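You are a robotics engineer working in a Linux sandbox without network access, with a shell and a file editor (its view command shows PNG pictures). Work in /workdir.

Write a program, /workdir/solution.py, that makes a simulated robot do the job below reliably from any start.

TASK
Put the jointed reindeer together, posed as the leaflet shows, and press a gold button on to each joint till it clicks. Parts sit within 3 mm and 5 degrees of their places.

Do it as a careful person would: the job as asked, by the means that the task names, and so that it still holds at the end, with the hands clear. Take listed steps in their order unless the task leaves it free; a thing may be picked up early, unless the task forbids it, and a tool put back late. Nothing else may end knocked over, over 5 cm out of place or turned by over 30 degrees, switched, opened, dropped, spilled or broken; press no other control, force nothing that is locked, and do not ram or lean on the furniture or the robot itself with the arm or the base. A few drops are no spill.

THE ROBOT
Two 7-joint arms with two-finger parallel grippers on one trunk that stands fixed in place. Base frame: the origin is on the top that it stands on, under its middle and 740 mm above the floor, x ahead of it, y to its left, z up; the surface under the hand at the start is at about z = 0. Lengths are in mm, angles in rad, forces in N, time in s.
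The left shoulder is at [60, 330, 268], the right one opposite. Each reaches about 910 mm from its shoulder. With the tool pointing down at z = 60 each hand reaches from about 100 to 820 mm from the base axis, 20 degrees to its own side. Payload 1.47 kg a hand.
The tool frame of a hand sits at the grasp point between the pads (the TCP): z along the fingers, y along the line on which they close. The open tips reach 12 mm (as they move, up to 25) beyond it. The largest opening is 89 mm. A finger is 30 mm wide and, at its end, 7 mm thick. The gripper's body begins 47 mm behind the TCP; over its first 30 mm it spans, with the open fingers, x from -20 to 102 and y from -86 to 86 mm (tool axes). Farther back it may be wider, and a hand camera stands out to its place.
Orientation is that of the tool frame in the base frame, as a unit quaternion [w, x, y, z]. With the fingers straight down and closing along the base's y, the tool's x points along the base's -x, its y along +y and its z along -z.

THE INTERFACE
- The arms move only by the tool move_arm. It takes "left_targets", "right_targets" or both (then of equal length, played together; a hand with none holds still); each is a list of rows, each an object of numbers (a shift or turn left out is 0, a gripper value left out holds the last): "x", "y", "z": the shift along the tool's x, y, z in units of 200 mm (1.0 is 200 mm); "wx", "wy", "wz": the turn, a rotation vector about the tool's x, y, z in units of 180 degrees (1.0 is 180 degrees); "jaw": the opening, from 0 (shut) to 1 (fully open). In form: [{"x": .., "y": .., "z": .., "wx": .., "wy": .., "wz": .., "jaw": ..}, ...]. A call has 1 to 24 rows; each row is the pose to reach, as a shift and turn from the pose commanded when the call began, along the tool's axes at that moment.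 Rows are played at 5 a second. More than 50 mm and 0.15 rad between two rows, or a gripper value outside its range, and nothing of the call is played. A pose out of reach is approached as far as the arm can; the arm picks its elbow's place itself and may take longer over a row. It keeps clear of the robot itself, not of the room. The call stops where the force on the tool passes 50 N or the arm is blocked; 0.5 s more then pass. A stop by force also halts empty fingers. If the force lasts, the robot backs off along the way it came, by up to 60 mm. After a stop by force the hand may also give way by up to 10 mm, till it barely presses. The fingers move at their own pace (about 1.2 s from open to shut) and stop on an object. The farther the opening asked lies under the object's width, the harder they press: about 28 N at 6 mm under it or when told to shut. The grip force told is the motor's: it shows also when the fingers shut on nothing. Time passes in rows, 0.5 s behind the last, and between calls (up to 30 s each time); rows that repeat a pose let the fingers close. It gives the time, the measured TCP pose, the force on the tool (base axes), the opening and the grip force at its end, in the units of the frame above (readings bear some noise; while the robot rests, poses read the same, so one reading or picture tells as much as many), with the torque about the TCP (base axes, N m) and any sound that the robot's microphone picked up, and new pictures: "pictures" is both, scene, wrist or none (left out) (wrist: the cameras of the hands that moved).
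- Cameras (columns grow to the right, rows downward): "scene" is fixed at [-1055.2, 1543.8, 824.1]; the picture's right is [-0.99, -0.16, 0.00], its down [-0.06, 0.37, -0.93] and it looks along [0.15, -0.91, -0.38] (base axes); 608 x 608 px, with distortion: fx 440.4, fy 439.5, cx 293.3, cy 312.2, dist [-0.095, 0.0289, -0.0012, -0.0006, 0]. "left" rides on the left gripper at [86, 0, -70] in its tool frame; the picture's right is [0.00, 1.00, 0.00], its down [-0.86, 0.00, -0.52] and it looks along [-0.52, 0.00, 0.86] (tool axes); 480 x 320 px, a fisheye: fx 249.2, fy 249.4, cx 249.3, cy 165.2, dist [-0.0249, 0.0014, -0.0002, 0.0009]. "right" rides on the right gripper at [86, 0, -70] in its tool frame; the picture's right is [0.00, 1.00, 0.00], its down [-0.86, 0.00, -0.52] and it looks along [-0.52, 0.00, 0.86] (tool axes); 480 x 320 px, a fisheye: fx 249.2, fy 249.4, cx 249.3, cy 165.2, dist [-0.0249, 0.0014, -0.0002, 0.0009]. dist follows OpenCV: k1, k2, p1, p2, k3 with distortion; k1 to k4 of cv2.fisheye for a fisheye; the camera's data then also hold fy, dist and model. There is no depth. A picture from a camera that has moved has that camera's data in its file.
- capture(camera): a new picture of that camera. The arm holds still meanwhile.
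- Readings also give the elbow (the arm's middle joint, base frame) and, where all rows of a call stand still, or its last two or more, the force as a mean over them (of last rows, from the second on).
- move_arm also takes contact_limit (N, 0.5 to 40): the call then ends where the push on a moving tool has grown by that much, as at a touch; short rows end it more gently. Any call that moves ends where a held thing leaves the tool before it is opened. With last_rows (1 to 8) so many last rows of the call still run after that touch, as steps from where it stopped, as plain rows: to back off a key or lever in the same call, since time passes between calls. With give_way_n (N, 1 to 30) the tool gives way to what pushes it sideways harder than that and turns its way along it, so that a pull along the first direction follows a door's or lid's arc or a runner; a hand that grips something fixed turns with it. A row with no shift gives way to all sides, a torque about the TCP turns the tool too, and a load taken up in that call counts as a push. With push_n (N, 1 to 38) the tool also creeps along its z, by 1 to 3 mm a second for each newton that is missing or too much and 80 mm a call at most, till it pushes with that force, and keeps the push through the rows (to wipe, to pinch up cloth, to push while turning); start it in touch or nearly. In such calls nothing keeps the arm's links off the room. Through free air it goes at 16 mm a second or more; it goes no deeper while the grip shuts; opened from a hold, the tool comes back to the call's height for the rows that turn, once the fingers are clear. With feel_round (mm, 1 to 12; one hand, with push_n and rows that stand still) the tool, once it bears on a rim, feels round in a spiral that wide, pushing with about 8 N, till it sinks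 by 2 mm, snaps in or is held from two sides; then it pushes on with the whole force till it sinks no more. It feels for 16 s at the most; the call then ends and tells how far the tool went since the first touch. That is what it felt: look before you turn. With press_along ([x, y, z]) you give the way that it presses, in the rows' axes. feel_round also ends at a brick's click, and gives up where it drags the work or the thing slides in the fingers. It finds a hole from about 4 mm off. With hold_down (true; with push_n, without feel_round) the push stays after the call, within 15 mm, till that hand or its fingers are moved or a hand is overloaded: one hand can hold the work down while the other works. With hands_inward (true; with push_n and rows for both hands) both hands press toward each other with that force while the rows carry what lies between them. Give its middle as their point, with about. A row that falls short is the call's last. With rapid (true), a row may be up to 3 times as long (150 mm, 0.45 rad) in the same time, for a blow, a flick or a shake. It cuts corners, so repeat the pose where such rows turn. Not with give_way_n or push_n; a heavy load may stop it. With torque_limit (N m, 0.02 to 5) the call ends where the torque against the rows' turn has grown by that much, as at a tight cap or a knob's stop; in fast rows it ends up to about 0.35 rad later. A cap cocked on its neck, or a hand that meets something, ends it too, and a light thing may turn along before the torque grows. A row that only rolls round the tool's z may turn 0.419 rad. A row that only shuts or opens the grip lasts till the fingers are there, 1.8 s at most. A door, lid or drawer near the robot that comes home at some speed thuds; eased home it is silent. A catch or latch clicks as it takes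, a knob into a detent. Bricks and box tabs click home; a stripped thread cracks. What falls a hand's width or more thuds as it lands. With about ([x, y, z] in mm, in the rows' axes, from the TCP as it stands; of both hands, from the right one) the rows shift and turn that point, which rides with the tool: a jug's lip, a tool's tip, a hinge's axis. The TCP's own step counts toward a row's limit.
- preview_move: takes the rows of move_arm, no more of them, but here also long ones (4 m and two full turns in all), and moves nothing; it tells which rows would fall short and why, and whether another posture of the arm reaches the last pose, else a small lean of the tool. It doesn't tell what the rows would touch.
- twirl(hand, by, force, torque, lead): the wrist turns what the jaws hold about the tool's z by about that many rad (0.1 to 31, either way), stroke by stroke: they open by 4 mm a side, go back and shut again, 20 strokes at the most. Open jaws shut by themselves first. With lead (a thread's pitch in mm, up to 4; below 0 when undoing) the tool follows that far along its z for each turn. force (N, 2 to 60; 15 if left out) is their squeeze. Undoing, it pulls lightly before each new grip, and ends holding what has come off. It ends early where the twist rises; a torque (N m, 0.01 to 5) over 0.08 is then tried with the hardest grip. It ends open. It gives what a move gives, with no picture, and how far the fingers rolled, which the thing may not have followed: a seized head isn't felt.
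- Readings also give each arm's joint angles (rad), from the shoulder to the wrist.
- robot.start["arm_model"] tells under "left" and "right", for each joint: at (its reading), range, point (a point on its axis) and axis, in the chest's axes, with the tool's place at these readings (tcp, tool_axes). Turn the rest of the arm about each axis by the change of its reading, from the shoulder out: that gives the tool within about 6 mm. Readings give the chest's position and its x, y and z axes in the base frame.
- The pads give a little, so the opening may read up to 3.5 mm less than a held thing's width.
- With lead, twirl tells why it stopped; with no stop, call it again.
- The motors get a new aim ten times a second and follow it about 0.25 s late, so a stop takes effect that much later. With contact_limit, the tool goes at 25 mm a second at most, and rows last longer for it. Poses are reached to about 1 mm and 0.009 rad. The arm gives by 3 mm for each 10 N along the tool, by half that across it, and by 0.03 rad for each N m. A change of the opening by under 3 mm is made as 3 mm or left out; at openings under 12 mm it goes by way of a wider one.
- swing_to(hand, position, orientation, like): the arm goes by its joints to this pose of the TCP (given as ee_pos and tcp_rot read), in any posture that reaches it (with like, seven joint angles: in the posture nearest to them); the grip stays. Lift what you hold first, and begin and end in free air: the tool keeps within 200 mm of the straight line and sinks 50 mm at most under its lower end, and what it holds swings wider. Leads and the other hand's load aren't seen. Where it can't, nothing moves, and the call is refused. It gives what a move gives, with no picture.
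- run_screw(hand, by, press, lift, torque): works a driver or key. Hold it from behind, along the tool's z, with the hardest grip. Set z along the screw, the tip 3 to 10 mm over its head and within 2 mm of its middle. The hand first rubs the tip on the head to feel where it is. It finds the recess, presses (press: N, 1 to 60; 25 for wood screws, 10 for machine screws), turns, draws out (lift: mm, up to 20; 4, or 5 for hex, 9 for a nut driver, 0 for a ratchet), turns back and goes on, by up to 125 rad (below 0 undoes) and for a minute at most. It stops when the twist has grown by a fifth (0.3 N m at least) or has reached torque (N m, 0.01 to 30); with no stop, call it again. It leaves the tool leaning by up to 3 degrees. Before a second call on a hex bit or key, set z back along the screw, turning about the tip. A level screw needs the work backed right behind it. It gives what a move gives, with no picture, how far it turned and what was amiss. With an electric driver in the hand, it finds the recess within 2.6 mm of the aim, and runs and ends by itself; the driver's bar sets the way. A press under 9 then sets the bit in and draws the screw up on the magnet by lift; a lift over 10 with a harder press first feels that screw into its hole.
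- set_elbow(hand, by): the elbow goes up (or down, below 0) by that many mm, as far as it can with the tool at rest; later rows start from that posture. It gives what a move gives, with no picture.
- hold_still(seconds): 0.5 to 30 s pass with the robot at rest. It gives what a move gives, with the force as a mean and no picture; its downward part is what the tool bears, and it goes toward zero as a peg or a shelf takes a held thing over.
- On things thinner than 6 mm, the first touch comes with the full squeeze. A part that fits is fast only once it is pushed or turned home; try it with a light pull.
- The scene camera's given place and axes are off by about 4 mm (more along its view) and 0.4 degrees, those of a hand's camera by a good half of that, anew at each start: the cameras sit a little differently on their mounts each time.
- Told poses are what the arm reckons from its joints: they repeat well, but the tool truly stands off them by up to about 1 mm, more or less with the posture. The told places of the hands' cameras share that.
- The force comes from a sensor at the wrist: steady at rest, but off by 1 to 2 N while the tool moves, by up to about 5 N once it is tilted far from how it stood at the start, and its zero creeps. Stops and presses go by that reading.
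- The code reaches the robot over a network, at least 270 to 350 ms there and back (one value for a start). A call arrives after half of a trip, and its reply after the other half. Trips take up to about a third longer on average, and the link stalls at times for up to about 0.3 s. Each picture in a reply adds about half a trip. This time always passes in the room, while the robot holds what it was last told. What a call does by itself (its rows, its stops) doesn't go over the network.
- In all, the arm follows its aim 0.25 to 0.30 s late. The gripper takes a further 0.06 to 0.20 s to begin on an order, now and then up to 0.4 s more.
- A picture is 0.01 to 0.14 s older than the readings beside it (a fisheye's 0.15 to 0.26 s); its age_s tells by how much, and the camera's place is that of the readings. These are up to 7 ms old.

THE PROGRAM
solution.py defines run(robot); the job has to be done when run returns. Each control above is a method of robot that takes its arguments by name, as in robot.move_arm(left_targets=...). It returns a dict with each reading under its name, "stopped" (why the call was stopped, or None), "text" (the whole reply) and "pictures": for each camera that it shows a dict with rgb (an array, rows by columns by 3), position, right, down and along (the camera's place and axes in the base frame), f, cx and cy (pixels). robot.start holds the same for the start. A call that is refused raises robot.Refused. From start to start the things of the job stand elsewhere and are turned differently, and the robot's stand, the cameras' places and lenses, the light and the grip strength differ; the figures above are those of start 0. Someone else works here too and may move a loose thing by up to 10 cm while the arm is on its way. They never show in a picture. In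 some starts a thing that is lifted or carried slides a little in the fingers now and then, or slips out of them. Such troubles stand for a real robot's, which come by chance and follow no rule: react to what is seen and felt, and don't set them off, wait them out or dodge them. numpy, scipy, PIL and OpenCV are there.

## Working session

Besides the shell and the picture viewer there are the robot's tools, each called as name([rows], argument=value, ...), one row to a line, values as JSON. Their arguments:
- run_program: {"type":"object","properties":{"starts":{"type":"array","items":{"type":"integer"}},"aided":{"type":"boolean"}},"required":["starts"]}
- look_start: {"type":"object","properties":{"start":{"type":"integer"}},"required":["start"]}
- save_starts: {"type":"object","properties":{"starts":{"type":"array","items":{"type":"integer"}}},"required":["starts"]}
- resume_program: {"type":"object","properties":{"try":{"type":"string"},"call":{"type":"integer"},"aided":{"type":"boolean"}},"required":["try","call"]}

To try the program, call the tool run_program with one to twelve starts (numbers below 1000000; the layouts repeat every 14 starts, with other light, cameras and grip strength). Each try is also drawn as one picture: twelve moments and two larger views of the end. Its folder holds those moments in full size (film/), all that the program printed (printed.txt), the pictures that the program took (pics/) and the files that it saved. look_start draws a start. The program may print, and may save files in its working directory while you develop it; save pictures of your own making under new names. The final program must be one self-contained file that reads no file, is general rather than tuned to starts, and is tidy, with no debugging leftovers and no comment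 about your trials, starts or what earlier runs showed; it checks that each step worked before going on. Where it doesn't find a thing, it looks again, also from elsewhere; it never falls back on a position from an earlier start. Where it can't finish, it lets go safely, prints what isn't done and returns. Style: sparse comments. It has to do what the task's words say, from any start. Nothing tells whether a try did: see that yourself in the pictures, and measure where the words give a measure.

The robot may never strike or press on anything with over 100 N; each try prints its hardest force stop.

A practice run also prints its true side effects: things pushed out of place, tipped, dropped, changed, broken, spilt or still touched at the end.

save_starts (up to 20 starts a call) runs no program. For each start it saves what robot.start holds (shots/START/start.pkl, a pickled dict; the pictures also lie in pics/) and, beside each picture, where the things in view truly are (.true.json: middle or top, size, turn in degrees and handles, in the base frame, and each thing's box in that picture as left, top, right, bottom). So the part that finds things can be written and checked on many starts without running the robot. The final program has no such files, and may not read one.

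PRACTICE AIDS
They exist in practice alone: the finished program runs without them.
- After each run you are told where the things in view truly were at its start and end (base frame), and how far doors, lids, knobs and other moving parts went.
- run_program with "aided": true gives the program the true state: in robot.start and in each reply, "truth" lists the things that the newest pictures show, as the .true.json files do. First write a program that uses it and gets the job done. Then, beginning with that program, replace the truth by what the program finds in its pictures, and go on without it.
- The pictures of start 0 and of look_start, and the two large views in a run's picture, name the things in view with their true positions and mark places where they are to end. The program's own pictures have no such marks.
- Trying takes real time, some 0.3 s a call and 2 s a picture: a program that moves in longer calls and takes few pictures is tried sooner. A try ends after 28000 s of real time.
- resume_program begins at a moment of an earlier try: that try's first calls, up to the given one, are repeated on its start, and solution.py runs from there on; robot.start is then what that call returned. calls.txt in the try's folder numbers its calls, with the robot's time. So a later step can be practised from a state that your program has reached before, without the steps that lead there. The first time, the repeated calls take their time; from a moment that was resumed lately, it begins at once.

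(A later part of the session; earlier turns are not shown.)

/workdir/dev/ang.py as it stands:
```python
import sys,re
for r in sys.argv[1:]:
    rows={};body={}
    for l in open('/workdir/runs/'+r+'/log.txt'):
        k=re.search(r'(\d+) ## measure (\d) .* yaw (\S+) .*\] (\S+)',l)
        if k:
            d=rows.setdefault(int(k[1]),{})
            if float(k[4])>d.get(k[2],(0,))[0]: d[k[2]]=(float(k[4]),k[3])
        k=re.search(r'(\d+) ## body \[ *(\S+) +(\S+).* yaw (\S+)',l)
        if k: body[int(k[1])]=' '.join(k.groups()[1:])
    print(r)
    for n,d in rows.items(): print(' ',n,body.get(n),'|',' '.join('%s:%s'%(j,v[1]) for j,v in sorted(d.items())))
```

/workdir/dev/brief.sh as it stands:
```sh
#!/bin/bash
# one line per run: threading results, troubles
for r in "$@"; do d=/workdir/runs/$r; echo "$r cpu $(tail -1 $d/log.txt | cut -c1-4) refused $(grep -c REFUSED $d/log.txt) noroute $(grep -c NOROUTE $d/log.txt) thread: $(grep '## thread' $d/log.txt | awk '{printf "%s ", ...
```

run_program(starts=[98,99,100,101,102,104,105,107], aided=true)

```text
start 98: the program ran to its end; ended at 1112 s after 608 calls; force stops 0; side effects: none; picture: runs/029_start98/film.png
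truly, at the start (base frame, mm): reindeer body middle [196.0, -420.0, 7.0], turned -91.0 degrees; reindeer hind leg middle [188.0, -72.0, 14.0], turned -72.0 degrees; reindeer hind leg middle [223.0, -181.0, 14.0], turned -72.0 degrees; reindeer foreleg middle [205.0, -127.0, 14.0], turned -72.0 degrees; reindeer foreleg middle [240.0, -236.0, 14.0], turned -72.0 degrees; reindeer tail middle [194.0, -599.0, 14.0], turned -90.0 degrees; reindeer head middle [209.0, -695.0, 14.0], turned -90.0 degrees; snap button middle [18.0, -558.0, 5.0], turned -86.0 degrees; snap button middle [14.0, -625.0, 5.0], turned -87.0 degrees; snap button middle [32.0, -589.0, 5.0], turned -86.0 degrees; ribbed rest middle [205.0, -655.0, 6.0], turned 0.0 degrees; ribbed rest middle [213.0, -154.0, 6.0], turned 18.0 degrees
truly, at the end (base frame, mm): reindeer body middle [269.0, -433.0, 7.0], turned -91.0 degrees; reindeer hind leg middle [210.0, -411.0, 6.0], turned -89.0 degrees; reindeer hind leg middle [216.0, -360.0, 6.0], turned -112.0 degrees; reindeer foreleg middle [214.0, -508.0, 6.0], turned -68.0 degrees; reindeer foreleg middle [209.0, -458.0, 6.0], turned -90.0 degrees; reindeer tail middle [299.0, -354.0, 6.0], turned -41.0 degrees; reindeer head middle [322.0, -526.0, 6.0], turned -100.0 degrees; snap button middle [250.0, -411.0, 13.0], turned 65.0 degrees; snap button middle [287.0, -495.0, 13.0], turned 69.0 degrees; snap button middle [249.0, -457.0, 13.0], turned 93.0 degrees; snap button middle [251.0, -492.0, 13.0], turned 89.0 degrees; snap button middle [288.0, -369.0, 13.0], turned 125.0 degrees; snap button middle [253.0, -376.0, 13.0], turned -56.0 degrees; gift tag bundle middle [237.0, 375.0, 11.0], turned -86.0 degrees; leaflet middle [494.0, -438.0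, 131.0], turned -86.0 degrees; red mailer right lid wing middle [253.0, 494.0, 1.0], turned to 0.0 degrees (shut 90.0, open 0.0)
truly, parts that move: red mailer right lid wing turns from 90 (shut) to 0 (open) degrees: 0 at the start, 0 to 0 on the way, 0 at the end; red mailer right back ear turns from 90 (shut) to 0 (open) degrees: 0 at the start, 0 to 0 on the way, 0 at the end; red mailer right inner wall turns from 90 (shut) to 0 (open) degrees: 0 at the start, 0 to 0 on the way, 0 at the end; red mailer right wall top turns from 90 (shut) to 0 (open) degrees: 0 at the start, 0 to 0 on the way, 0 at the end; red mailer right outer wall turns from 90 (shut) to 0 (open) degrees: -0 at the start, -0 to -0 on the way, -0 at the end; red mailer tuck flap turns from 90 (shut) to 0 (open) degrees: -0 at the start, -0 to -0 on the way, -0 at the end
Trying again: no loose tail is to be seen
The reindeer is finished.

start 99: the program ran to its end; ended at 418 s after 223 calls; force stops 0; side effects: none; picture: runs/029_start99/film.png
truly, at the start (base frame, mm): reindeer body middle [144.0, -75.0, 7.0], turned 93.0 degrees; reindeer hind leg middle [215.0, -455.0, 14.0], turned 91.0 degrees; reindeer hind leg middle [213.0, -341.0, 14.0], turned 91.0 degrees; reindeer foreleg middle [214.0, -397.0, 14.0], turned 91.0 degrees; reindeer foreleg middle [212.0, -283.0, 14.0], turned 91.0 degrees; reindeer tail middle [231.0, 81.0, 14.0], turned 91.0 degrees; reindeer head middle [214.0, 177.0, 14.0], turned 91.0 degrees; snap button middle [288.0, 18.0, 5.0], turned 99.0 degrees; snap button middle [288.0, -201.0, 5.0], turned 69.0 degrees; snap button middle [312.0, 105.0, 5.0], turned 107.0 degrees; snap button middle [331.0, -169.0, 5.0], turned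 91.0 degrees; snap button middle [368.0, 130.0, 5.0], turned 87.0 degrees; snap button middle [372.0, -349.0, 5.0], turned 56.0 degrees; ribbed rest middle [214.0, -369.0, 6.0], turned -179.0 degrees; ribbed rest middle [218.0, 137.0, 6.0], turned -179.0 degrees
truly, at the end (base frame, mm): reindeer body middle [144.0, -75.0, 7.0], turned 93.0 degrees; reindeer hind leg middle [215.0, -455.0, 14.0], turned 91.0 degrees; reindeer hind leg middle [213.0, -341.0, 14.0], turned 91.0 degrees; reindeer foreleg middle [214.0, -397.0, 14.0], turned 91.0 degrees; reindeer foreleg middle [212.0, -283.0, 14.0], turned 91.0 degrees; reindeer tail middle [231.0, 81.0, 14.0], turned 91.0 degrees; reindeer head middle [214.0, 177.0, 14.0], turned 91.0 degrees; snap button middle [288.0, 18.0, 5.0], turned 99.0 degrees; snap button middle [288.0, -201.0, 5.0], turned 69.0 degrees; snap button middle [312.0, 105.0, 5.0], turned 107.0 degrees; snap button middle [331.0, -169.0, 5.0], turned 91.0 degrees; snap button middle [368.0, 130.0, 5.0], turned 87.0 degrees; snap button middle [372.0, -349.0, 5.0], turned 56.0 degrees; ribbed rest middle [214.0, -369.0, 6.0], turned -179.0 degrees; ribbed rest middle [218.0, 137.0, 6.0], turned -179.0 degrees
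Trying again: the pictures of the body do not agree
Trying again: the pictures of the body do not agree
Trying again: the pictures of the body do not agree
Trying again: the pictures of the body do not agree
Trying again: the pictures of the body do not agree
Trying again: the pictures of the body do not agree
Trying again: the pictures of the body do not agree
Trying again: the pictures of the body do not agree
Not done: hind leg, hind leg, foreleg, foreleg, tail, head, button on the hind leg, button on the hind leg, button on the foreleg, button on the foreleg, button on the tail, button on the head

start 100: the program ran to its end; ended at 749 s after 405 calls; force stops 0; side effects: none; picture: runs/029_start100/film.png
truly, at the start (base frame, mm): reindeer body middle [192.0, 2.0, 7.0], turned -87.0 degrees; reindeer hind leg middle [186.0, 339.0, 14.0], turned -84.0 degrees; reindeer hind leg middle [198.0, 226.0, 14.0], turned -84.0 degrees; reindeer foreleg middle [192.0, 282.0, 14.0], turned -84.0 degrees; reindeer foreleg middle [204.0, 169.0, 14.0], turned -84.0 degrees; reindeer tail middle [233.0, -185.0, 14.0], turned -58.0 degrees; reindeer head middle [297.0, -258.0, 14.0], turned -58.0 degrees; leaflet middle [501.0, -8.0, 131.0], turned -88.0 degrees; ribbed rest middle [273.0, -226.0, 6.0], turned 32.0 degrees; ribbed rest middle [195.0, 254.0, 6.0], turned 6.0 degrees
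truly, at the end (base frame, mm): reindeer body middle [215.0, 40.0, 7.0], turned -89.0 degrees; reindeer hind leg middle [155.0, 60.0, 5.0], turned -88.0 degrees; reindeer hind leg middle [161.0, 111.0, 5.0], turned -112.0 degrees; reindeer foreleg middle [190.0, -8.0, 6.0], turned -73.0 degrees; reindeer foreleg middle [157.0, 5.0, 5.0], turned -75.0 degrees; reindeer tail middle [233.0, -185.0, 14.0], turned -58.0 degrees; reindeer head middle [297.0, -258.0, 14.0], turned -58.0 degrees; snap button middle [113.0, -170.0, 5.0], turned -89.0 degrees; snap button middle [-20.0, 102.0, 5.0], turned -82.0 degrees; snap button middle [134.0, -131.0, 5.0], turned -68.0 degrees; snap button middle [39.0, 142.0, 5.0], turned -127.0 degrees; snap button middle [53.0, -145.0, 5.0], turned -105.0 degrees; snap button middle [78.0, 226.0, 5.0], turned -121.0 degrees; ribbed rest middle [273.0, -226.0, 6.0], turned 32.0 degrees; ribbed rest middle [195.0, 254.0, 6.0], turned 6.0 degrees; leaflet middle [501.0, -8.0, 131.0], turned -88.0 degrees
Trying again: the arm fell short
Trying again: stopped (left hand): the held thing left the tool; the commanded pose is now the measured one
Trying again: the fingers met something
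Trying again: the fingers met something
Trying again: the fingers met something
Trying again: the fingers missed
Trying again: the fingers met something
Trying again: the fingers met something
Trying again: the fingers met something
Trying again: the fingers met something
Trying again: the fingers met something
Not done: foreleg, tail, head, button on the hind leg, button on the hind leg, button on the foreleg, button on the foreleg, button on the tail, button on the head

start 101: the program ran to its end; ended at 986 s after 505 calls; force stops 0; side effects: none; picture: runs/029_start101/film.png
truly, at the start (base frame, mm): reindeer body middle [192.0, -386.0, 7.0], turned -108.0 degrees; reindeer hind leg middle [140.0, -57.0, 14.0], turned -73.0 degrees; reindeer hind leg middle [173.0, -166.0, 14.0], turned -73.0 degrees; reindeer foreleg middle [156.0, -113.0, 14.0], turned -73.0 degrees; reindeer foreleg middle [190.0, -222.0, 14.0], turned -73.0 degrees; reindeer tail middle [209.0, -583.0, 14.0], turned -69.0 degrees; reindeer head middle [258.0, -668.0, 14.0], turned -69.0 degrees; snap button middle [96.0, -607.0, 5.0], turned -118.0 degrees; snap button middle [-3.0, -226.0, 5.0], turned -112.0 degrees; snap button middle [105.0, -661.0, 5.0], turned -124.0 degrees; snap button middle [-7.0, -132.0, 5.0], turned -104.0 degrees; snap button middle [9.0, -523.0, 5.0], turned -127.0 degrees; snap button middle [8.0, -88.0, 5.0], turned -98.0 degrees; ribbed rest middle [164.0, -139.0, 6.0], turned 17.0 degrees; ribbed rest middle [240.0, -631.0, 6.0], turned 21.0 degrees; leaflet middle [513.0, -429.0, 131.0], turned -93.0 degrees
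truly, at the end (base frame, mm): reindeer body middle [272.0, -402.0, 7.0], turned -110.0 degrees; reindeer hind leg middle [224.0, -362.0, 6.0], turned -109.0 degrees; reindeer hind leg middle [246.0, -317.0, 6.0], turned -130.0 degrees; reindeer foreleg middle [196.0, -455.0, 6.0], turned -86.0 degrees; reindeer foreleg middle [208.0, -406.0, 6.0], turned -109.0 degrees; reindeer tail middle [327.0, -338.0, 6.0], turned -60.0 degrees; reindeer head middle [292.0, -508.0, 6.0], turned -119.0 degrees; snap button middle [312.0, -348.0, 13.0], turned -58.0 degrees; snap button middle [236.0, -452.0, 13.0], turned -22.0 degrees; snap button middle [269.0, -466.0, 13.0], turned -153.0 degrees; snap button middle [246.0, -419.0, 13.0], turned 106.0 degrees; snap button middle [276.0, -343.0, 13.0], turned 23.0 degrees; snap button middle [261.0, -375.0, 13.0], turned 114.0 degrees; gift tag bundle middle [237.0, 375.0, 11.0], turned -86.0 degrees; leaflet middle [513.0, -429.0, 131.0], turned -93.0 degrees; red mailer right lid wing middle [253.0, 494.0, 1.0], turned to 0.0 degrees (shut 90.0, open 0.0)
truly, parts that move: red mailer right lid wing turns from 90 (shut) to 0 (open) degrees: 0 at the start, 0 to 0 on the way, 0 at the end; red mailer right back ear turns from 90 (shut) to 0 (open) degrees: 0 at the start, 0 to 0 on the way, 0 at the end; red mailer right inner wall turns from 90 (shut) to 0 (open) degrees: 0 at the start, 0 to 0 on the way, 0 at the end; red mailer right wall top turns from 90 (shut) to 0 (open) degrees: 0 at the start, 0 to 0 on the way, 0 at the end; red mailer right outer wall turns from 90 (shut) to 0 (open) degrees: -0 at the start, -0 to -0 on the way, -0 at the end; red mailer tuck flap turns from 90 (shut) to 0 (open) degrees: -0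 at the start, -0 to -0 on the way, -0 at the end
The reindeer is finished.

start 102: the program ran to its end; ended at 823 s after 475 calls; force stops 0; side effects: none; picture: runs/029_start102/film.png
truly, at the start (base frame, mm): reindeer body middle [214.0, -278.0, 7.0], turned -57.0 degrees; reindeer hind leg middle [234.0, 38.0, 14.0], turned -98.0 degrees; reindeer hind leg middle [218.0, -75.0, 14.0], turned -98.0 degrees; reindeer foreleg middle [225.0, -19.0, 14.0], turned -98.0 degrees; reindeer foreleg middle [209.0, -132.0, 14.0], turned -98.0 degrees; reindeer tail middle [276.0, -465.0, 14.0], turned -93.0 degrees; reindeer head middle [286.0, -561.0, 14.0], turned -93.0 degrees; snap button middle [92.0, -500.0, 5.0], turned -82.0 degrees; snap button middle [101.0, -216.0, 5.0], turned -65.0 degrees; snap button middle [148.0, -575.0, 5.0], turned -60.0 degrees; snap button middle [110.0, -124.0, 5.0], turned -84.0 degrees; snap button middle [48.0, -486.0, 5.0], turned -62.0 degrees; snap button middle [20.0, -73.0, 5.0], turned -104.0 degrees; leaflet middle [492.0, -225.0, 131.0], turned -88.0 degrees; ribbed rest middle [221.0, -47.0, 6.0], turned -8.0 degrees; ribbed rest middle [285.0, -521.0, 6.0], turned -3.0 degrees
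truly, at the end (base frame, mm): reindeer body middle [270.0, -270.0, 7.0], turned -85.0 degrees; reindeer hind leg middle [211.0, -204.0, 6.0], turned -106.0 degrees; reindeer hind leg middle [210.0, -255.0, 6.0], turned -83.0 degrees; reindeer foreleg middle [213.0, -300.0, 6.0], turned -84.0 degrees; reindeer foreleg middle [222.0, -350.0, 6.0], turned -62.0 degrees; reindeer tail middle [292.0, -189.0, 6.0], turned -36.0 degrees; reindeer head middle [333.0, -358.0, 5.0], turned -95.0 degrees; snap button middle [294.0, -329.0, 13.0], turned -82.0 degrees; snap button middle [249.0, -250.0, 13.0], turned -124.0 degrees; snap button middle [282.0, -204.0, 13.0], turned 30.0 degrees; snap button middle [253.0, -296.0, 13.0], turned 126.0 degrees; snap button middle [258.0, -331.0, 13.0], turned 27.0 degrees; snap button middle [248.0, -215.0, 13.0], turned -15.0 degrees; leaflet middle [492.0, -225.0, 131.0], turned -88.0 degrees; gift tag bundle middle [237.0, 475.0, 11.0], turned -86.0 degrees; ribbed rest middle [285.0, -521.0, 6.0], turned -3.0 degrees
truly, parts that move: red mailer right lid wing turns from 90 (shut) to 0 (open) degrees: 0 at the start, 0 to 0 on the way, 0 at the end; red mailer right inner wall turns from 90 (shut) to 0 (open) degrees: 0 at the start, 0 to 0 on the way, 0 at the end; red mailer right back ear turns from 90 (shut) to 0 (open) degrees: 0 at the start, 0 to 0 on the way, 0 at the end; red mailer right wall top turns from 90 (shut) to 0 (open) degrees: 0 at the start, 0 to 0 on the way, 0 at the end
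The reindeer is finished.

start 104: the program ran to its end; ended at 1012 s after 541 calls; force stops 0; side effects: none; picture: runs/029_start104/film.png
truly, at the start (base frame, mm): reindeer body middle [208.0, 11.0, 7.0], turned -98.0 degrees; reindeer hind leg middle [191.0, 385.0, 14.0], turned -85.0 degrees; reindeer hind leg middle [201.0, 272.0, 14.0], turned -85.0 degrees; reindeer foreleg middle [196.0, 328.0, 14.0], turned -85.0 degrees; reindeer foreleg middle [205.0, 214.0, 14.0], turned -85.0 degrees; reindeer tail middle [253.0, -197.0, 14.0], turned -115.0 degrees; reindeer head middle [227.0, -290.0, 14.0], turned -115.0 degrees; leaflet middle [511.0, -23.0, 131.0], turned -94.0 degrees; ribbed rest middle [241.0, -253.0, 6.0], turned -25.0 degrees; ribbed rest middle [198.0, 300.0, 6.0], turned 5.0 degrees
truly, at the end (base frame, mm): reindeer body middle [209.0, 11.0, 7.0], turned -98.0 degrees; reindeer hind leg middle [153.0, 41.0, 6.0], turned -98.0 degrees; reindeer hind leg middle [166.0, 89.0, 6.0], turned -120.0 degrees; reindeer foreleg middle [144.0, -57.0, 5.0], turned -74.0 degrees; reindeer foreleg middle [146.0, -6.0, 6.0], turned -97.0 degrees; reindeer tail middle [249.0, 85.0, 6.0], turned -49.0 degrees; reindeer head middle [249.0, -88.0, 6.0], turned -108.0 degrees; snap button middle [200.0, 69.0, 13.0], turned -45.0 degrees; snap button middle [183.0, -46.0, 13.0], turned 5.0 degrees; snap button middle [235.0, 72.0, 13.0], turned 97.0 degrees; snap button middle [186.0, -11.0, 13.0], turned -51.0 degrees; snap button middle [219.0, -52.0, 13.0], turned 91.0 degrees; snap button middle [192.0, 35.0, 13.0], turned -109.0 degrees; ribbed rest middle [241.0, -253.0, 6.0], turned -25.0 degrees; ribbed rest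 middle [198.0, 300.0, 6.0], turned 5.0 degrees; leaflet middle [511.0, -23.0, 131.0], turned -94.0 degrees
The reindeer is finished.

start 105: the program ran to its end; ended at 1085 s after 559 calls; force stops 0; side effects: none; picture: runs/029_start105/film.png
truly, at the start (base frame, mm): reindeer body middle [186.0, -363.0, 7.0], turned -91.0 degrees; reindeer hind leg middle [169.0, -49.0, 14.0], turned -103.0 degrees; reindeer hind leg middle [144.0, -160.0, 14.0], turned -103.0 degrees; reindeer foreleg middle [156.0, -105.0, 14.0], turned -103.0 degrees; reindeer foreleg middle [131.0, -216.0, 14.0], turned -103.0 degrees; reindeer tail middle [175.0, -605.0, 14.0], turned -98.0 degrees; reindeer head middle [177.0, -702.0, 14.0], turned -98.0 degrees; snap button middle [176.0, -509.0, 5.0], turned -101.0 degrees; snap button middle [-13.0, -244.0, 5.0], turned -65.0 degrees; snap button middle [31.0, -474.0, 5.0], turned -77.0 degrees; snap button middle [23.0, -200.0, 5.0], turned -69.0 degrees; snap button middle [-7.0, -562.0, 5.0], turned -68.0 degrees; snap button middle [6.0, -111.0, 5.0], turned -86.0 degrees; leaflet middle [514.0, -256.0, 131.0], turned -89.0 degrees; ribbed rest middle [179.0, -662.0, 6.0], turned -8.0 degrees; ribbed rest middle [150.0, -132.0, 6.0], turned -13.0 degrees
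truly, at the end (base frame, mm): reindeer body middle [277.0, -382.0, 7.0], turned -93.0 degrees; reindeer hind leg middle [228.0, -308.0, 6.0], turned -114.0 degrees; reindeer hind leg middle [219.0, -358.0, 6.0], turned -91.0 degrees; reindeer foreleg middle [218.0, -455.0, 6.0], turned -69.0 degrees; reindeer foreleg middle [216.0, -405.0, 6.0], turned -91.0 degrees; reindeer tail middle [311.0, -305.0, 6.0], turned -44.0 degrees; reindeer head middle [326.0, -477.0, 6.0], turned -103.0 degrees; snap button middle [299.0, -319.0, 13.0], turned 48.0 degrees; snap button middle [258.0, -360.0, 13.0], turned -159.0 degrees; snap button middle [263.0, -325.0, 13.0], turned 42.0 degrees; snap button middle [292.0, -445.0, 13.0], turned -10.0 degrees; snap button middle [256.0, -441.0, 13.0], turned 43.0 degrees; snap button middle [256.0, -405.0, 13.0], turned 61.0 degrees; gift tag bundle middle [237.0, 375.0, 11.0], turned -86.0 degrees; leaflet middle [514.0, -256.0, 131.0], turned -89.0 degrees; red mailer right lid wing middle [253.0, 494.0, 1.0], turned to 0.0 degrees (shut 90.0, open 0.0)
truly, parts that move: red mailer right lid wing turns from 90 (shut) to 0 (open) degrees: 0 at the start, 0 to 0 on the way, 0 at the end; red mailer right back ear turns from 90 (shut) to 0 (open) degrees: 0 at the start, 0 to 0 on the way, 0 at the end; red mailer right inner wall turns from 90 (shut) to 0 (open) degrees: 0 at the start, 0 to 0 on the way, 0 at the end; red mailer right wall top turns from 90 (shut) to 0 (open) degrees: 0 at the start, 0 to 0 on the way, 0 at the end; red mailer right outer wall turns from 90 (shut) to 0 (open) degrees: -0 at the start, -0 to -0 on the way, -0 at the end; red mailer tuck flap turns from 90 (shut) to 0 (open) degrees: -0 at the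 start, -0 to -0 on the way, -0 at the end
Trying again: the button did not click
The reindeer is finished.

start 107: the program ran to its end; ended at 929 s after 526 calls; force stops 0; side effects: none; picture: runs/029_start107/film.png
truly, at the start (base frame, mm): reindeer body middle [212.0, -362.0, 7.0], turned -119.0 degrees; reindeer hind leg middle [140.0, -7.0, 14.0], turned -75.0 degrees; reindeer hind leg middle [170.0, -117.0, 14.0], turned -75.0 degrees; reindeer foreleg middle [154.0, -63.0, 14.0], turned -75.0 degrees; reindeer foreleg middle [185.0, -173.0, 14.0], turned -75.0 degrees; reindeer tail middle [191.0, -579.0, 14.0], turned -75.0 degrees; reindeer head middle [230.0, -668.0, 14.0], turned -75.0 degrees; snap button middle [-7.0, -467.0, 5.0], turned -128.0 degrees; snap button middle [-15.0, -194.0, 5.0], turned -75.0 degrees; snap button middle [79.0, -656.0, 5.0], turned -76.0 degrees; snap button middle [-7.0, -605.0, 5.0], turned -102.0 degrees; leaflet middle [509.0, -341.0, 131.0], turned -85.0 degrees; ribbed rest middle [217.0, -630.0, 6.0], turned 15.0 degrees; ribbed rest middle [162.0, -90.0, 6.0], turned 15.0 degrees
truly, at the end (base frame, mm): reindeer body middle [279.0, -387.0, 7.0], turned -119.0 degrees; reindeer hind leg middle [238.0, -339.0, 6.0], turned -119.0 degrees; reindeer hind leg middle [267.0, -298.0, 6.0], turned -140.0 degrees; reindeer foreleg middle [195.0, -426.0, 6.0], turned -95.0 degrees; reindeer foreleg middle [215.0, -379.0, 6.0], turned -119.0 degrees; reindeer tail middle [343.0, -332.0, 6.0], turned -70.0 degrees; reindeer head middle [280.0, -495.0, 5.0], turned -130.0 degrees; snap button middle [250.0, -399.0, 13.0], turned 82.0 degrees; snap button middle [272.0, -358.0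, 13.0], turned 15.0 degrees; snap button middle [327.0, -339.0, 13.0], turned -77.0 degrees; snap button middle [265.0, -449.0, 13.0], turned -127.0 degrees; snap button middle [235.0, -430.0, 13.0], turned -162.0 degrees; snap button middle [292.0, -329.0, 13.0], turned 148.0 degrees; leaflet middle [509.0, -341.0, 131.0], turned -85.0 degrees; gift tag bundle middle [237.0, 375.0, 11.0], turned -86.0 degrees; red mailer right lid wing middle [253.0, 494.0, 1.0], turned to 0.0 degrees (shut 90.0, open 0.0)
truly, parts that move: red mailer right lid wing turns from 90 (shut) to 0 (open) degrees: 0 at the start, 0 to 0 on the way, 0 at the end; red mailer right back ear turns from 90 (shut) to 0 (open) degrees: 0 at the start, 0 to 0 on the way, 0 at the end; red mailer right inner wall turns from 90 (shut) to 0 (open) degrees: 0 at the start, 0 to 0 on the way, 0 at the end; red mailer right wall top turns from 90 (shut) to 0 (open) degrees: 0 at the start, 0 to 0 on the way, 0 at the end; red mailer right outer wall turns from 90 (shut) to 0 (open) degrees: -0 at the start, -0 to -0 on the way, -0 at the end; red mailer tuck flap turns from 90 (shut) to 0 (open) degrees: -0 at the start, -0 to -0 on the way, -0 at the end
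The reindeer is finished.
```

```bash
cd /workdir/runs; bash ../dev/brief.sh 029_* | cut -c1-220; grep -E "## (cal|body|found)" 029_start99/log.txt | head -12| cut -c1-200; grep -h "## cal" 02[2-9]*/log.txt | awk '{print $(NF-3)}' | cut -c1-4 | sort | uniq -c | tr '\n' ' '
```

```text
029_start100 cpu  100 refused 3 noroute 0 thread: 0.5 0.3 0.2 
 111 ## TROUBLE the arm fell short
 169 ## TROUBLE stopped (left hand): the held thing left the tool; the commanded pose is now the measured one
 182 ## TROUBLE the fingers met something
 257 ## TROUBLE the fingers met something
 272 ## TROUBLE the fingers met something
 289 ## TROUBLE the fingers missed
 351 ## TROUBLE the fingers met something
 363 ## TROUBLE the fingers met something
 375 ## TROUBLE the fingers met something
 387 ## TROUBLE the fingers met something
 399 ## TROUBLE the fingers met something
 132 ## held -0.24  0.    0.07 yaw -1.2 tilt 0.4 2.1 0.95
  392 214.06 39.09 -89.0 | 0:-0.6 1:1.2 2:14.4
029_start101 cpu  180 refused 1 noroute 2 thread: 0.1 0.4 0.8 0.6 0.6 0.7 1.6 1.5 1.4 1.4 1.7 1.6 
  499 270.01 -402.26 -109.7 | 0:1.9 1:1.6 2:1.4 3:0.4 4:0.9 5:0.6
029_start102 cpu  121 refused 10 noroute 0 thread: 0.1 0.5 0.7 0.1 0.1 0.7 1.2 1.2 1.9 1.7 1.5 1.3 
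 378 ## held -0.12 -0.11  0.   yaw 0.0 tilt 0. 0. 0.54
  458 269.13 -269.96 -84.4 | 0:1.0 1:2.6 2:1.1 3:-0.2 4:0.2 5:-0.6
029_start104 cpu  145 refused 14 noroute 3 thread: 0.1 -0.1 0.6 -0.3 0.7 0.4 1.7 1.5 1.6 1.3 1.3 1.5 
 472 ## held -0.1   0.12 -0.   yaw -0.0 tilt 0. 0. 0.47
  523 207.29 10.68 -97.8 | 0:0.2 1:0.1 2:0.8 3:0.4 4:0.0 5:-0.5
029_start105 cpu  183 refused 4 noroute 4 thread: 0.4 0.1 -0.2 0.0 0.6 0.1 1.4 1.4 1.4 1.8 1.4 0.7 1.1 
 506 ## TROUBLE the button did not click
  550 274.73 -382.82 -93.2 | 0:1.2 1:2.3 2:2.8 3:0.9 4:0.1 5:0.7
029_start107 cpu  146 refused 2 noroute 0 thread: 0.1 0.5 0.4 0.5 0.5 0.3 1.7 1.2 1.4 1.5 1.7 1.4 
  520 278.77 -386.83 -119.0 | 0:1.2 1:0.7 2:0.8 3:0.1 4:0.6 5:-1.2
029_start98 cpu  176 refused 1 noroute 0 thread: 0.7 0.1 -0.3 -0.3 0.7 0.6 1.5 1.4 1.4 1.6 1.1 1.1 
 316 ## TROUBLE no loose tail is to be seen
 346 ## held  0.18 -3.54 -0.01 yaw -0.3 tilt 0.1 0.1 1.0
  602 268.16 -433.16 -90.7 | 0:1.0 1:2.2 2:1.1 3:-0.2 4:0.3 5:0.3
029_start99 cpu   71 refused 0 noroute 0 thread: 
  52 ## TROUBLE the pictures of the body do not agree
  75 ## TROUBLE the pictures of the body do not agree
  97 ## TROUBLE the pictures of the body do not agree
 122 ## TROUBLE the pictures of the body do not agree
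 149 ## TROUBLE the pictures of the body do not agree
 171 ## TROUBLE the pictures of the body do not agree
 195 ## TROUBLE the pictures of the body do not agree
 220 ## TROUBLE the pictures of the body do not agree
029_start99
  35   21 ## found body 0.61 [141.88 -78.39   4.  ] yaw 94.3 tilt [-0.  0.]
  35   21 ## body [142.29 -79.4    4.  ] yaw 92.3 tilt [-0.  0.] 0.64
  36   35 ## cal left [ 0.28  0.71 -3.69] [3.06 1.15 0.43] 0.9983922829581994 [3.1, -0.0, -1.6]
  38   52 ## cal right [3.65 0.65 7.88] [-2.66  2.84 -1.84] 0.999203187250996 [0.0, -2.6, 1.6]
  41   58 ## found body 0.95 [144.94 -74.13   4.  ] yaw 93.6 tilt [ 0. -0.]
  41   58 ## body [144.95 -74.13   4.  ] yaw 93.6 tilt [ 0. -0.] 1.0
  44   75 ## cal right [3.54 0.9  7.9 ] [-1.38  3.4  -1.72] 0.9976114649681529 [0.0, -2.6, 1.6]
  46   82 ## found body 0.95 [145.05 -73.96   4.  ] yaw 93.6 tilt [ 0. -0.]
  46   82 ## body [145.05 -73.96   4.  ] yaw 93.6 tilt [ 0. -0.] 1.0
  48   97 ## cal right [3.66 0.92 7.82] [-1.81  3.4  -1.84] 0.9985085756897838 [-1.0, 1.6, -2.6]
  50  105 ## found body 0.95 [144.74 -73.98   4.  ] yaw 93.7 tilt [ 0. -0.]
  50  105 ## body [144.74 -73.98   4.  ] yaw 93.7 tilt [ 0. -0.] 1.0
      1 0.98      50 0.99       1 1.0 
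```

```bash
cd /workdir; cat dev/show.py dev/dbg.py; grep -E " look$" runs/029_start99/log.txt | head -12
```

```text
import sys
from dbg import *
# show.py scale cols run:call ...
ims=[];C={}
for a in sys.argv[3:]:
    r,n=a.split(':'); r=r if r[0]=='/' else '/workdir/runs/'+r
    if r not in C: C={r:views(r)}
    for k in n.split(','):
        im=overlay(C[r][int(k)],[],float(sys.argv[1])); cv2.putText(im,r[-11:]+':'+k,(4,14),0,.5,(255,0,255)); ims.append(im)
grid(ims,int(sys.argv[2]))
from vis import *
from cam import load
from PIL import Image
np.set_printoptions(suppress=True,precision=2,linewidth=200)
def overlay(v,items,k=2,crop=None):
    im=cv2.resize(v.rgb*(0.6+0.4*v.clear[...,None]),None,fx=k,fy=k,interpolation=cv2.INTER_CUBIC).clip(0,255).astype(np.uint8)
    for m,T in items:
        s=np.linalg.inv(v.pose)@T; pts,uv,ac,w=v.match(m,s,2); pu=v.pixels(carry(s,pts)); e=((pu-uv)*ac).sum(1)
        for u,ee,ww in zip(pu,e,w): cv2.circle(im,tuple(int(round(x)) for x in (u+.5)*k-.5),1,(0,255,255) if abs(ee)<1 and ww>.2 else (255,0,255),-1)
    return im
def grid(ims,cols,out='/tmp/m.png'):
    ims=list(ims)+[ims[0]*0]*(-len(ims)%cols)
    Image.fromarray(np.vstack([np.hstack(ims[i:i+cols]) for i in range(0,len(ims),cols)])).save(out)
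import pickle
def views(folder):
    out={}
    with open(folder+'/views.pkl','rb') as f:
        while True:
            try: d=pickle.load(f)
            except EOFError: return out
            v=View.__new__(View); v.__dict__.update(d); v.rgb=cv2.imdecode(d['rgb'],1).astype(np.float32); v.clear=cv2.imdecode(d['clear'],0); out[d['n']]=v
   1    7 look
   1   10 look
   1   13 look
   1   17 look
  34   21 look
  36   27 look
  36   31 look
  36   35 look
  37   41 look
  38   47 look
  38   52 look
  40   58 look
```

```bash
cd /workdir/runs; grep -h "## cal" 02[2-9]*/log.txt | tr -d '[],' | awk '{print $6,$7,$8,$9,$10,$11}' | python3 -c "
import sys,numpy as np
a=np.loadtxt(sys.stdin); a=a[:-7]; print(len(a),a.mean(0).round(2),a.std(0).round(2),np.abs(a).max(0))"; grep -h -m1 "## found body" 02[2-9]*/log.txt | awk '{print $6}' | sort | tr '\n' ' '; echo; awk '$2>=100 && $2<=290' 029_start100/log.txt | grep -E "##|stopped|short" | grep -v measure | cut -c6-200 | head -70
```

```text
45 [ 0.28  0.42  0.56 -1.87  0.6  -0.03] [1.33 1.13 2.78 2.4  1.88 1.85] [3.65 2.71 7.88 6.86 4.96 5.04]
0.61 0.67 0.83 0.94 0.95 0.95 0.95 0.95 0.95 0.95 0.95 0.95 0.95 0.95 0.95 0.95 0.95 0.95 0.95 0.96 0.96 0.96 0.96 0.96 0.96 0.96 0.96 0.96 
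 103 ## found hind leg 0.9 [225.04 343.08  16.  ] yaw -83.6 tilt [0. 0.]
 111 left move [188.  341.2  59.6] err [ 3.5 -0.   0.6] f [0.1 0.  0. ] w 34.3 clr 7 time: 245.2 / left hand out of reach, approached as far as the arm can: row 2 (row 2: the arm would meet the r
 111 ## TROUBLE the arm fell short
 115 ## found body 0.95 [215.27  16.39   4.  ] yaw -87.5 tilt [0. 0.]
 115 ## body [215.27  16.39   4.  ] yaw -87.5 tilt [0. 0.] 1.0
 119 ## found hind leg 0.91 [225.44 342.94  16.  ] yaw -83.6 tilt [0. 0.]
 123 ## pick hind leg [ 0.16 -0.19 -0.  ] yaw 0.0 tilt [0. 0.] 0.94 [ -2.3  -37.    21.57] yaw 77.3 tilt [0. 0.]
 124 preview [188.24 340.89  37.57] left hand would fall short: row 1, 2 (row 1: the arm would meet the robot's body; short by 4.0 mm and 0.0 rad; another posture of the arm reaches the last pose
 132 ## held [-0.24  0.    0.07] yaw -1.2 tilt [0.4 2.1] 0.95
 138 ## held [0.07 0.2  0.12] yaw -0.2 tilt [ 0.1 -0. ] 0.99
 138 ## body [214.95  16.49   4.  ] yaw -87.4 tilt [-0. -0.] 1.0
 142 ## thread 0 0 0.3 [-0.5  -0.12]
 145 ## body [214.83  16.54   4.  ] yaw -87.3 tilt [-0. -0.] 0.96
 149 ## found foreleg 0.89 [231.5  286.26  16.  ] yaw -83.5 tilt [-0.  0.]
 157 ## pick foreleg [ 0.16 -0.19 -0.  ] yaw -0.0 tilt [-0.  0.] 0.97 [  1.   -40.    21.59] yaw 91.5 tilt [0. 0.]
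 164 ## held [-0.29 -0.04 -0.14] yaw 0.2 tilt [0.  0.1] 0.98
 173 ## found body 0.86 [214.84  16.48   4.  ] yaw -87.4 tilt [-0.  0.]
 173 ## body [214.84  16.47   4.  ] yaw -87.4 tilt [-0.  0.] 0.99
 176 ## found foreleg 0.68 [229.61 -29.73   4.  ] yaw -87.7 tilt [-0. -0.]
 180 ## pick foreleg [-0.59 -4.64 -0.  ] yaw 0.6 tilt [-0.  0.] 0.46 [  1.   -40.    21.59] yaw 91.5 tilt [0. 0.]
 180 ## pick free [229.2  -29.19  13.8 ] yaw -89.6 tilt [26.1  3.6] 0.99
 182 left move [187.7 -21.9  30.9] err [-1.2  5.3 10.6] f [ 0.1 -0.2  1.9] w 33.2 clr 22 time: 383.3 / stopped in row 2 (left hand): the force on the tool changed by as much as was asked; the com
 182 ## TROUBLE the fingers met something
 188 ## found body 0.86 [215.27  11.71   4.  ] yaw -87.6 tilt [0. 0.]
 188 ## body [215.27  11.71   4.  ] yaw -87.6 tilt [0. 0.] 0.99
 193 ## body [214.69  11.81   4.  ] yaw -87.6 tilt [ 0. -0.] 0.95
 204 ## found body 0.86 [214.99  12.52   4.  ] yaw -87.8 tilt [-0.  0.]
 204 ## body [214.99  12.52   4.  ] yaw -87.8 tilt [-0.  0.] 0.99
 208 ## body [214.92  12.25   4.  ] yaw -87.8 tilt [ 0. -0.] 0.97
 219 ## found body 0.86 [215.56  12.9    4.  ] yaw -88.0 tilt [ 0. -0.]
 219 ## body [215.55  12.89   4.  ] yaw -88.0 tilt [ 0. -0.] 0.99
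 223 ## found foreleg 0.9 [243.71 173.02  16.  ] yaw -83.4 tilt [-0.  0.]
 230 ## pick foreleg [ 0.22  0.54 -0.  ] yaw -0.1 tilt [-0.  0.] 0.99 [  1.   -40.    21.59] yaw 91.5 tilt [0. 0.]
 236 ## held [-0.15 -0.91 -0.06] yaw 0.3 tilt [-0.1  0.3] 0.99
 239 ## held [0.01 0.   0.06] yaw 0.0 tilt [-0.1  0. ] 1.0
 239 ## body [215.8   12.52   4.  ] yaw -88.0 tilt [-0.  0.] 0.97
 243 right move [159.8 -14.3  30.6] err [-0.4 -0.3 -0.1] f [0.1 0.1 1. ] w 20.3 clr 27 time: 489.4 / stopped in row 4 (right hand): the force on the tool changed by as much as was asked; the comm
 243 ## thread 0 0 0.2 [ 0.07 -0.52]
 246 ## body [215.94  12.46   4.  ] yaw -87.9 tilt [-0.  0.] 0.91
 250 ## found foreleg 0.87 [228.28 -23.01   4.  ] yaw -69.9 tilt [ 0. -0.]
 255 ## pick foreleg [ 0.3  -2.94  0.  ] yaw -0.2 tilt [-0. -0.] 0.77 [  1.   -40.    21.59] yaw 91.5 tilt [0. 0.]
 255 ## pick free [228.28 -22.98   8.15] yaw -69.9 tilt [-0.6  0.3] 0.98
 257 right move [191.  -37.9  29.5] err [-0.3 -0.3  7.6] f [ 0.2 -0.2  0.8] w 33.6 clr 63 time: 510.9 / stopped in row 3 (right hand): the force on the tool changed by as much as was asked; the c
 257 ## TROUBLE the fingers met something
 262 ## found body 0.84 [217.    13.33   4.  ] yaw -87.8 tilt [0. 0.]
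 262 ## body [217.    13.33   4.  ] yaw -87.8 tilt [0. 0.] 0.96
 266 ## found foreleg 0.88 [228.68 -22.57   4.  ] yaw -70.0 tilt [ 0. -0.]
 270 ## pick foreleg [0.11 3.58 0.  ] yaw -0.3 tilt [0. 0.] 0.75 [  1.   -40.    21.59] yaw -88.5 tilt [0. 0.]
 270 ## pick free [228.76 -22.35   7.84] yaw -69.9 tilt [ 0.1 -0.7] 0.96
 272 right move [191.8 -36.9  29.9] err [-0.2  0.2  7.8] f [0.1 0.  0.6] w 33.6 clr 41 time: 538.7 / stopped in row 4 (right hand): the force on the tool changed by as much as was asked; the comm
 272 ## TROUBLE the fingers met something
 277 ## found body 0.83 [216.9   13.91   4.  ] yaw -87.9 tilt [ 0. -0.]
 277 ## body [216.9   13.91   4.  ] yaw -87.9 tilt [ 0. -0.] 0.96
 281 ## found foreleg 0.89 [228.99 -22.07   4.  ] yaw -69.8 tilt [ 0. -0.]
 284 ## pick foreleg [ 0.53 -3.14  0.  ] yaw -0.1 tilt [-0. -0.] 0.79 [  1.   -40.    21.59] yaw 91.5 tilt [0. 0.]
 284 ## pick free [229.08 -22.27   8.46] yaw -69.9 tilt [-0.3  0.5] 0.98
 289 ## TROUBLE the fingers missed
```

```bash
cd /workdir; awk '$2>=163 && $2<=170' runs/029_start100/log.txt | cut -c6-170; python3 dev/show.py 1 3 029_start100:173,176,180,246,250,255
```

```text
 163 left move [228.8 265.4  61.5] err [-0.  -0.2  0. ] f [-0.2  0.5 -0.4] w 20.3 clr 58 time: 341.9
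 164 look
 164 ## held [-0.29 -0.04 -0.14] yaw 0.2 tilt [0.  0.1] 0.98
 164 plans [(5.6, 0), (5.6, 0), (5.9, 0), (6.2, 0)]
 165 left swing [327. 117. 102.] [ 1.68 -0.24 -0.69  2.72  2.03 -0.33 -1.14] dq 0.01 clr 42 time: 346.1
 165 REFUSED left 36.0 [ 1.68 -0.24 -0.69  2.71  2.04 -0.33 -1.15] [ 1.63 -0.17 -0.56  2.69  1.34 -0.04 -0.32] 20.3
 166 left swing [340.  52. 120.] [ 1.66 -0.2  -0.62  2.7   1.69 -0.18 -0.73] dq 0.03 clr 35 time: 348.0
 167 left swing [320.  -6. 129.] [ 1.63 -0.17 -0.56  2.69  1.34 -0.04 -0.32] dq 0.02 clr 55 time: 349.5
 168 left swing [232. -57. 108.] [ 1.58 -0.1  -0.42  2.66  0.66  0.25  0.5 ] dq 0.07 clr 93 time: 351.5
 169 left swing [178. -11.  62.] [ 1.52 -0.03 -0.29  2.64 -0.02  0.54  1.32] dq 0.14 clr 54 time: 353.7 / stopped (left hand): the held thing left the tool; the comm
 169 ## TROUBLE stopped (left hand): the held thing left the tool; the commanded pose is now the measured one
 170 left move [178.6 -17.4  65.1] err [-0.1  0.2 -0.2] f [-0.1  0.2  0. ] w 0.0 clr 54 time: 355.1
 170 plans [(2.0, 64), (2.3, 64), (2.7, 64), (3.3, 64)]
```

View /tmp/m.png

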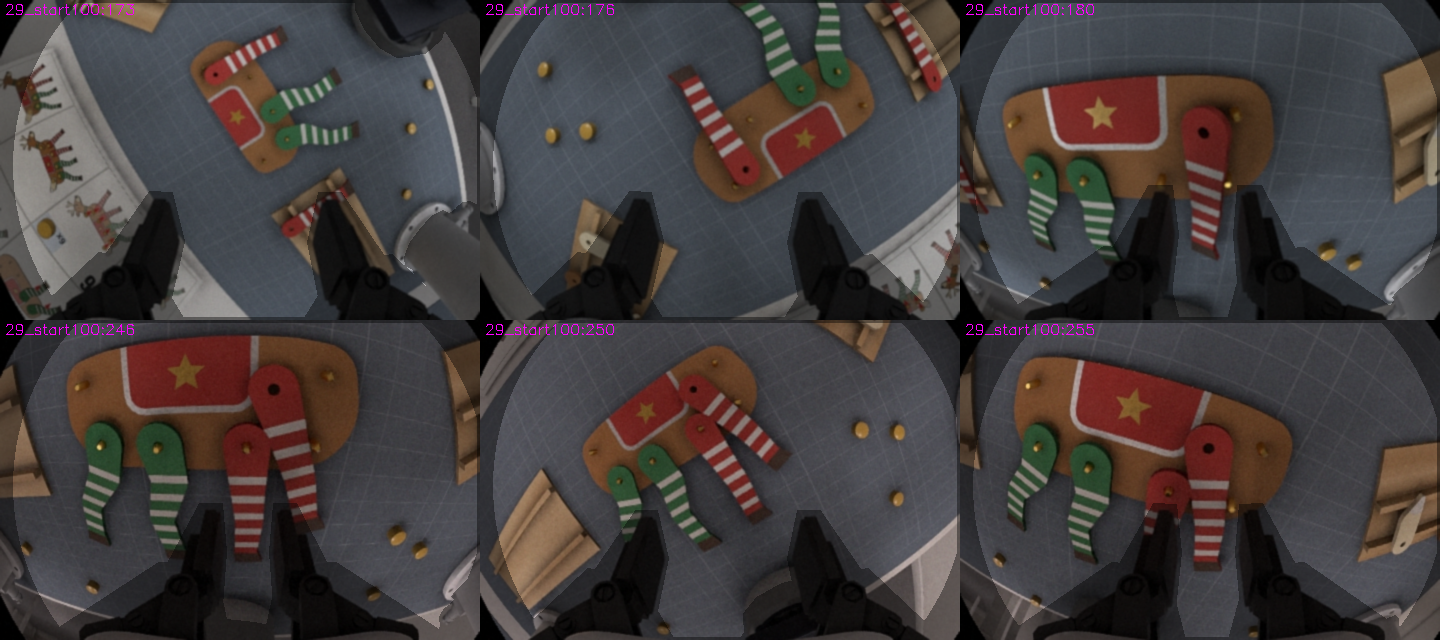

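```bash
cd /workdir/runs; awk '$2>=246' 029_start100/log.txt | grep -E "## (pick|found fore|TROU|held|thread)|plans \[\([1-9][0-9]\." | cut -c6-150 | head -60; echo; awk '$2>=180 && $2<=346' 029_start98/log.txt | grep -E "seen tail 0\.[3-9]|## (found|TROU|pick)" | cut -c6-150 | head -30; grep "leads" 029_start98/log.txt | cut -c6-200
```

```text
 250 ## found foreleg 0.87 [228.28 -23.01   4.  ] yaw -69.9 tilt [ 0. -0.]
 252 plans [(34.1, 0), (34.5, 0), (35.4, 0), (35.7, 0)]
 255 ## pick foreleg [ 0.3  -2.94  0.  ] yaw -0.2 tilt [-0. -0.] 0.77 [  1.   -40.    21.59] yaw 91.5 tilt [0. 0.]
 255 ## pick free [228.28 -22.98   8.15] yaw -69.9 tilt [-0.6  0.3] 0.98
 257 ## TROUBLE the fingers met something
 266 ## found foreleg 0.88 [228.68 -22.57   4.  ] yaw -70.0 tilt [ 0. -0.]
 267 plans [(41.9, 1), (42.1, 1), (42.5, 1), (42.8, 1)]
 270 ## pick foreleg [0.11 3.58 0.  ] yaw -0.3 tilt [0. 0.] 0.75 [  1.   -40.    21.59] yaw -88.5 tilt [0. 0.]
 270 ## pick free [228.76 -22.35   7.84] yaw -69.9 tilt [ 0.1 -0.7] 0.96
 272 ## TROUBLE the fingers met something
 281 ## found foreleg 0.89 [228.99 -22.07   4.  ] yaw -69.8 tilt [ 0. -0.]
 281 plans [(30.7, 0), (31.4, 0), (31.6, 0), (31.8, 0)]
 284 ## pick foreleg [ 0.53 -3.14  0.  ] yaw -0.1 tilt [-0. -0.] 0.79 [  1.   -40.    21.59] yaw 91.5 tilt [0. 0.]
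 284 ## pick free [229.08 -22.27   8.46] yaw -69.9 tilt [-0.3  0.5] 0.98
 289 ## TROUBLE the fingers missed
 351 ## TROUBLE the fingers met something
 363 ## TROUBLE the fingers met something
 375 ## TROUBLE the fingers met something
 387 ## TROUBLE the fingers met something
 399 ## TROUBLE the fingers met something

 182    seen tail 0.49 [ 249.98 -153.9    16.  ] yaw 13.5 tilt [-0.  0.]
 182    seen tail 0.41 [ 246.23 -124.3     4.  ] yaw 13.7 tilt [-0.  0.]
 182    seen tail 0.4 [  97.22 -276.1    16.  ] yaw -144.0 tilt [-0. -0.]
 182    seen tail 0.33 [143.84 -66.97  16.  ] yaw -166.9 tilt [ 0. -0.]
 185    seen tail 0.46 [ 203.49 -250.94   16.  ] yaw 13.7 tilt [-0.  0.]
 185    seen tail 0.46 [ 258.27 -162.8     4.  ] yaw 13.6 tilt [-0.  0.]
 185    seen tail 0.42 [143.54 -70.21   4.  ] yaw -166.9 tilt [ 0. -0.]
 185    seen tail 0.42 [231.58 -79.22   4.  ] yaw 13.2 tilt [ 0. -0.]
 188    seen tail 0.5 [ 276.64 -236.58   16.  ] yaw 13.6 tilt [-0.  0.]
 188    seen tail 0.49 [221.8  -45.18   4.  ] yaw -166.7 tilt [0. 0.]
 188    seen tail 0.43 [ 273.68 -208.55    4.  ] yaw 13.7 tilt [-0.  0.]
 188    seen tail 0.42 [143.95 -70.39   4.  ] yaw -166.4 tilt [0. 0.]
 191    seen tail 0.5 [ 204.13 -248.4    16.  ] yaw 13.3 tilt [0. 0.]
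 191    seen tail 0.47 [231.53 -78.87   4.  ] yaw 13.1 tilt [ 0. -0.]
 191    seen tail 0.45 [ 250.03 -136.39    4.  ] yaw 13.6 tilt [0. 0.]
 191    seen tail 0.45 [143.69 -69.87   4.  ] yaw -166.9 tilt [ 0. -0.]
 194    seen tail 0.53 [ 273.74 -238.32   16.  ] yaw 13.0 tilt [ 0. -0.]
 194    seen tail 0.49 [142.96 -70.61   4.  ] yaw -166.6 tilt [0. 0.]
 194    seen tail 0.49 [ 199.96 -261.6    16.  ] yaw 13.2 tilt [ 0. -0.]
 194    seen tail 0.47 [231.97 -79.17   4.  ] yaw 13.1 tilt [ 0. -0.]
 194    seen tail 0.33 [ 167.73 -149.95    4.  ] yaw -165.0 tilt [ 0. -0.]
 199    seen tail 0.55 [  76.6 -371.7    4. ] yaw 108.8 tilt [-0.  0.]
 199    seen tail 0.44 [ 227.07 -573.88   16.  ] yaw -175.4 tilt [0. 0.]
 199    seen tail 0.4 [ 394.09 -561.8    16.  ] yaw -0.4 tilt [ 0. -0.]
 199    seen tail 0.38 [ 240.66 -666.52    4.  ] yaw -5.1 tilt [-0.  0.]
 199    seen tail 0.32 [ 392.73 -616.59    4.  ] yaw 175.3 tilt [0. 0.]
 205    seen tail 0.56 [149.32 -78.55  16.  ] yaw -167.0 tilt [0. 0.]
 205    seen tail 0.49 [ 282.48 -238.35    4.  ] yaw 13.0 tilt [ 0. -0.]
 205    seen tail 0.49 [221.34 -45.33   4.  ] yaw -166.3 tilt [0. 0.]
 205    seen tail 0.4 [ 269.2  -196.43    4.  ] yaw 13.1 tilt [ 0. -0.]
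  18 ## leads body [array([ 197., -418.])]
  18 ## leads head []
  18 ## leads tail [array([ 180., -168.]), array([ 162., -109.]), array([180., -84.]), array([ 191., -216.]), array([189., -47.]), array([ 102., -290.]), array([ 393., -516.]), array([ 212., -197
  18 ## leads hind leg [array([ 226., -176.]), array([192., -71.])]
  18 ## leads foreleg [array([ 243., -237.]), array([ 208., -128.])]
  18 ## leads button [array([  30., -588.]), array([  93., -209.]), array([  16., -558.]), array([  11., -624.]), array([  47., -158.]), array([ -20., -164.]), array([157., -95.]), array([ 182., 
```

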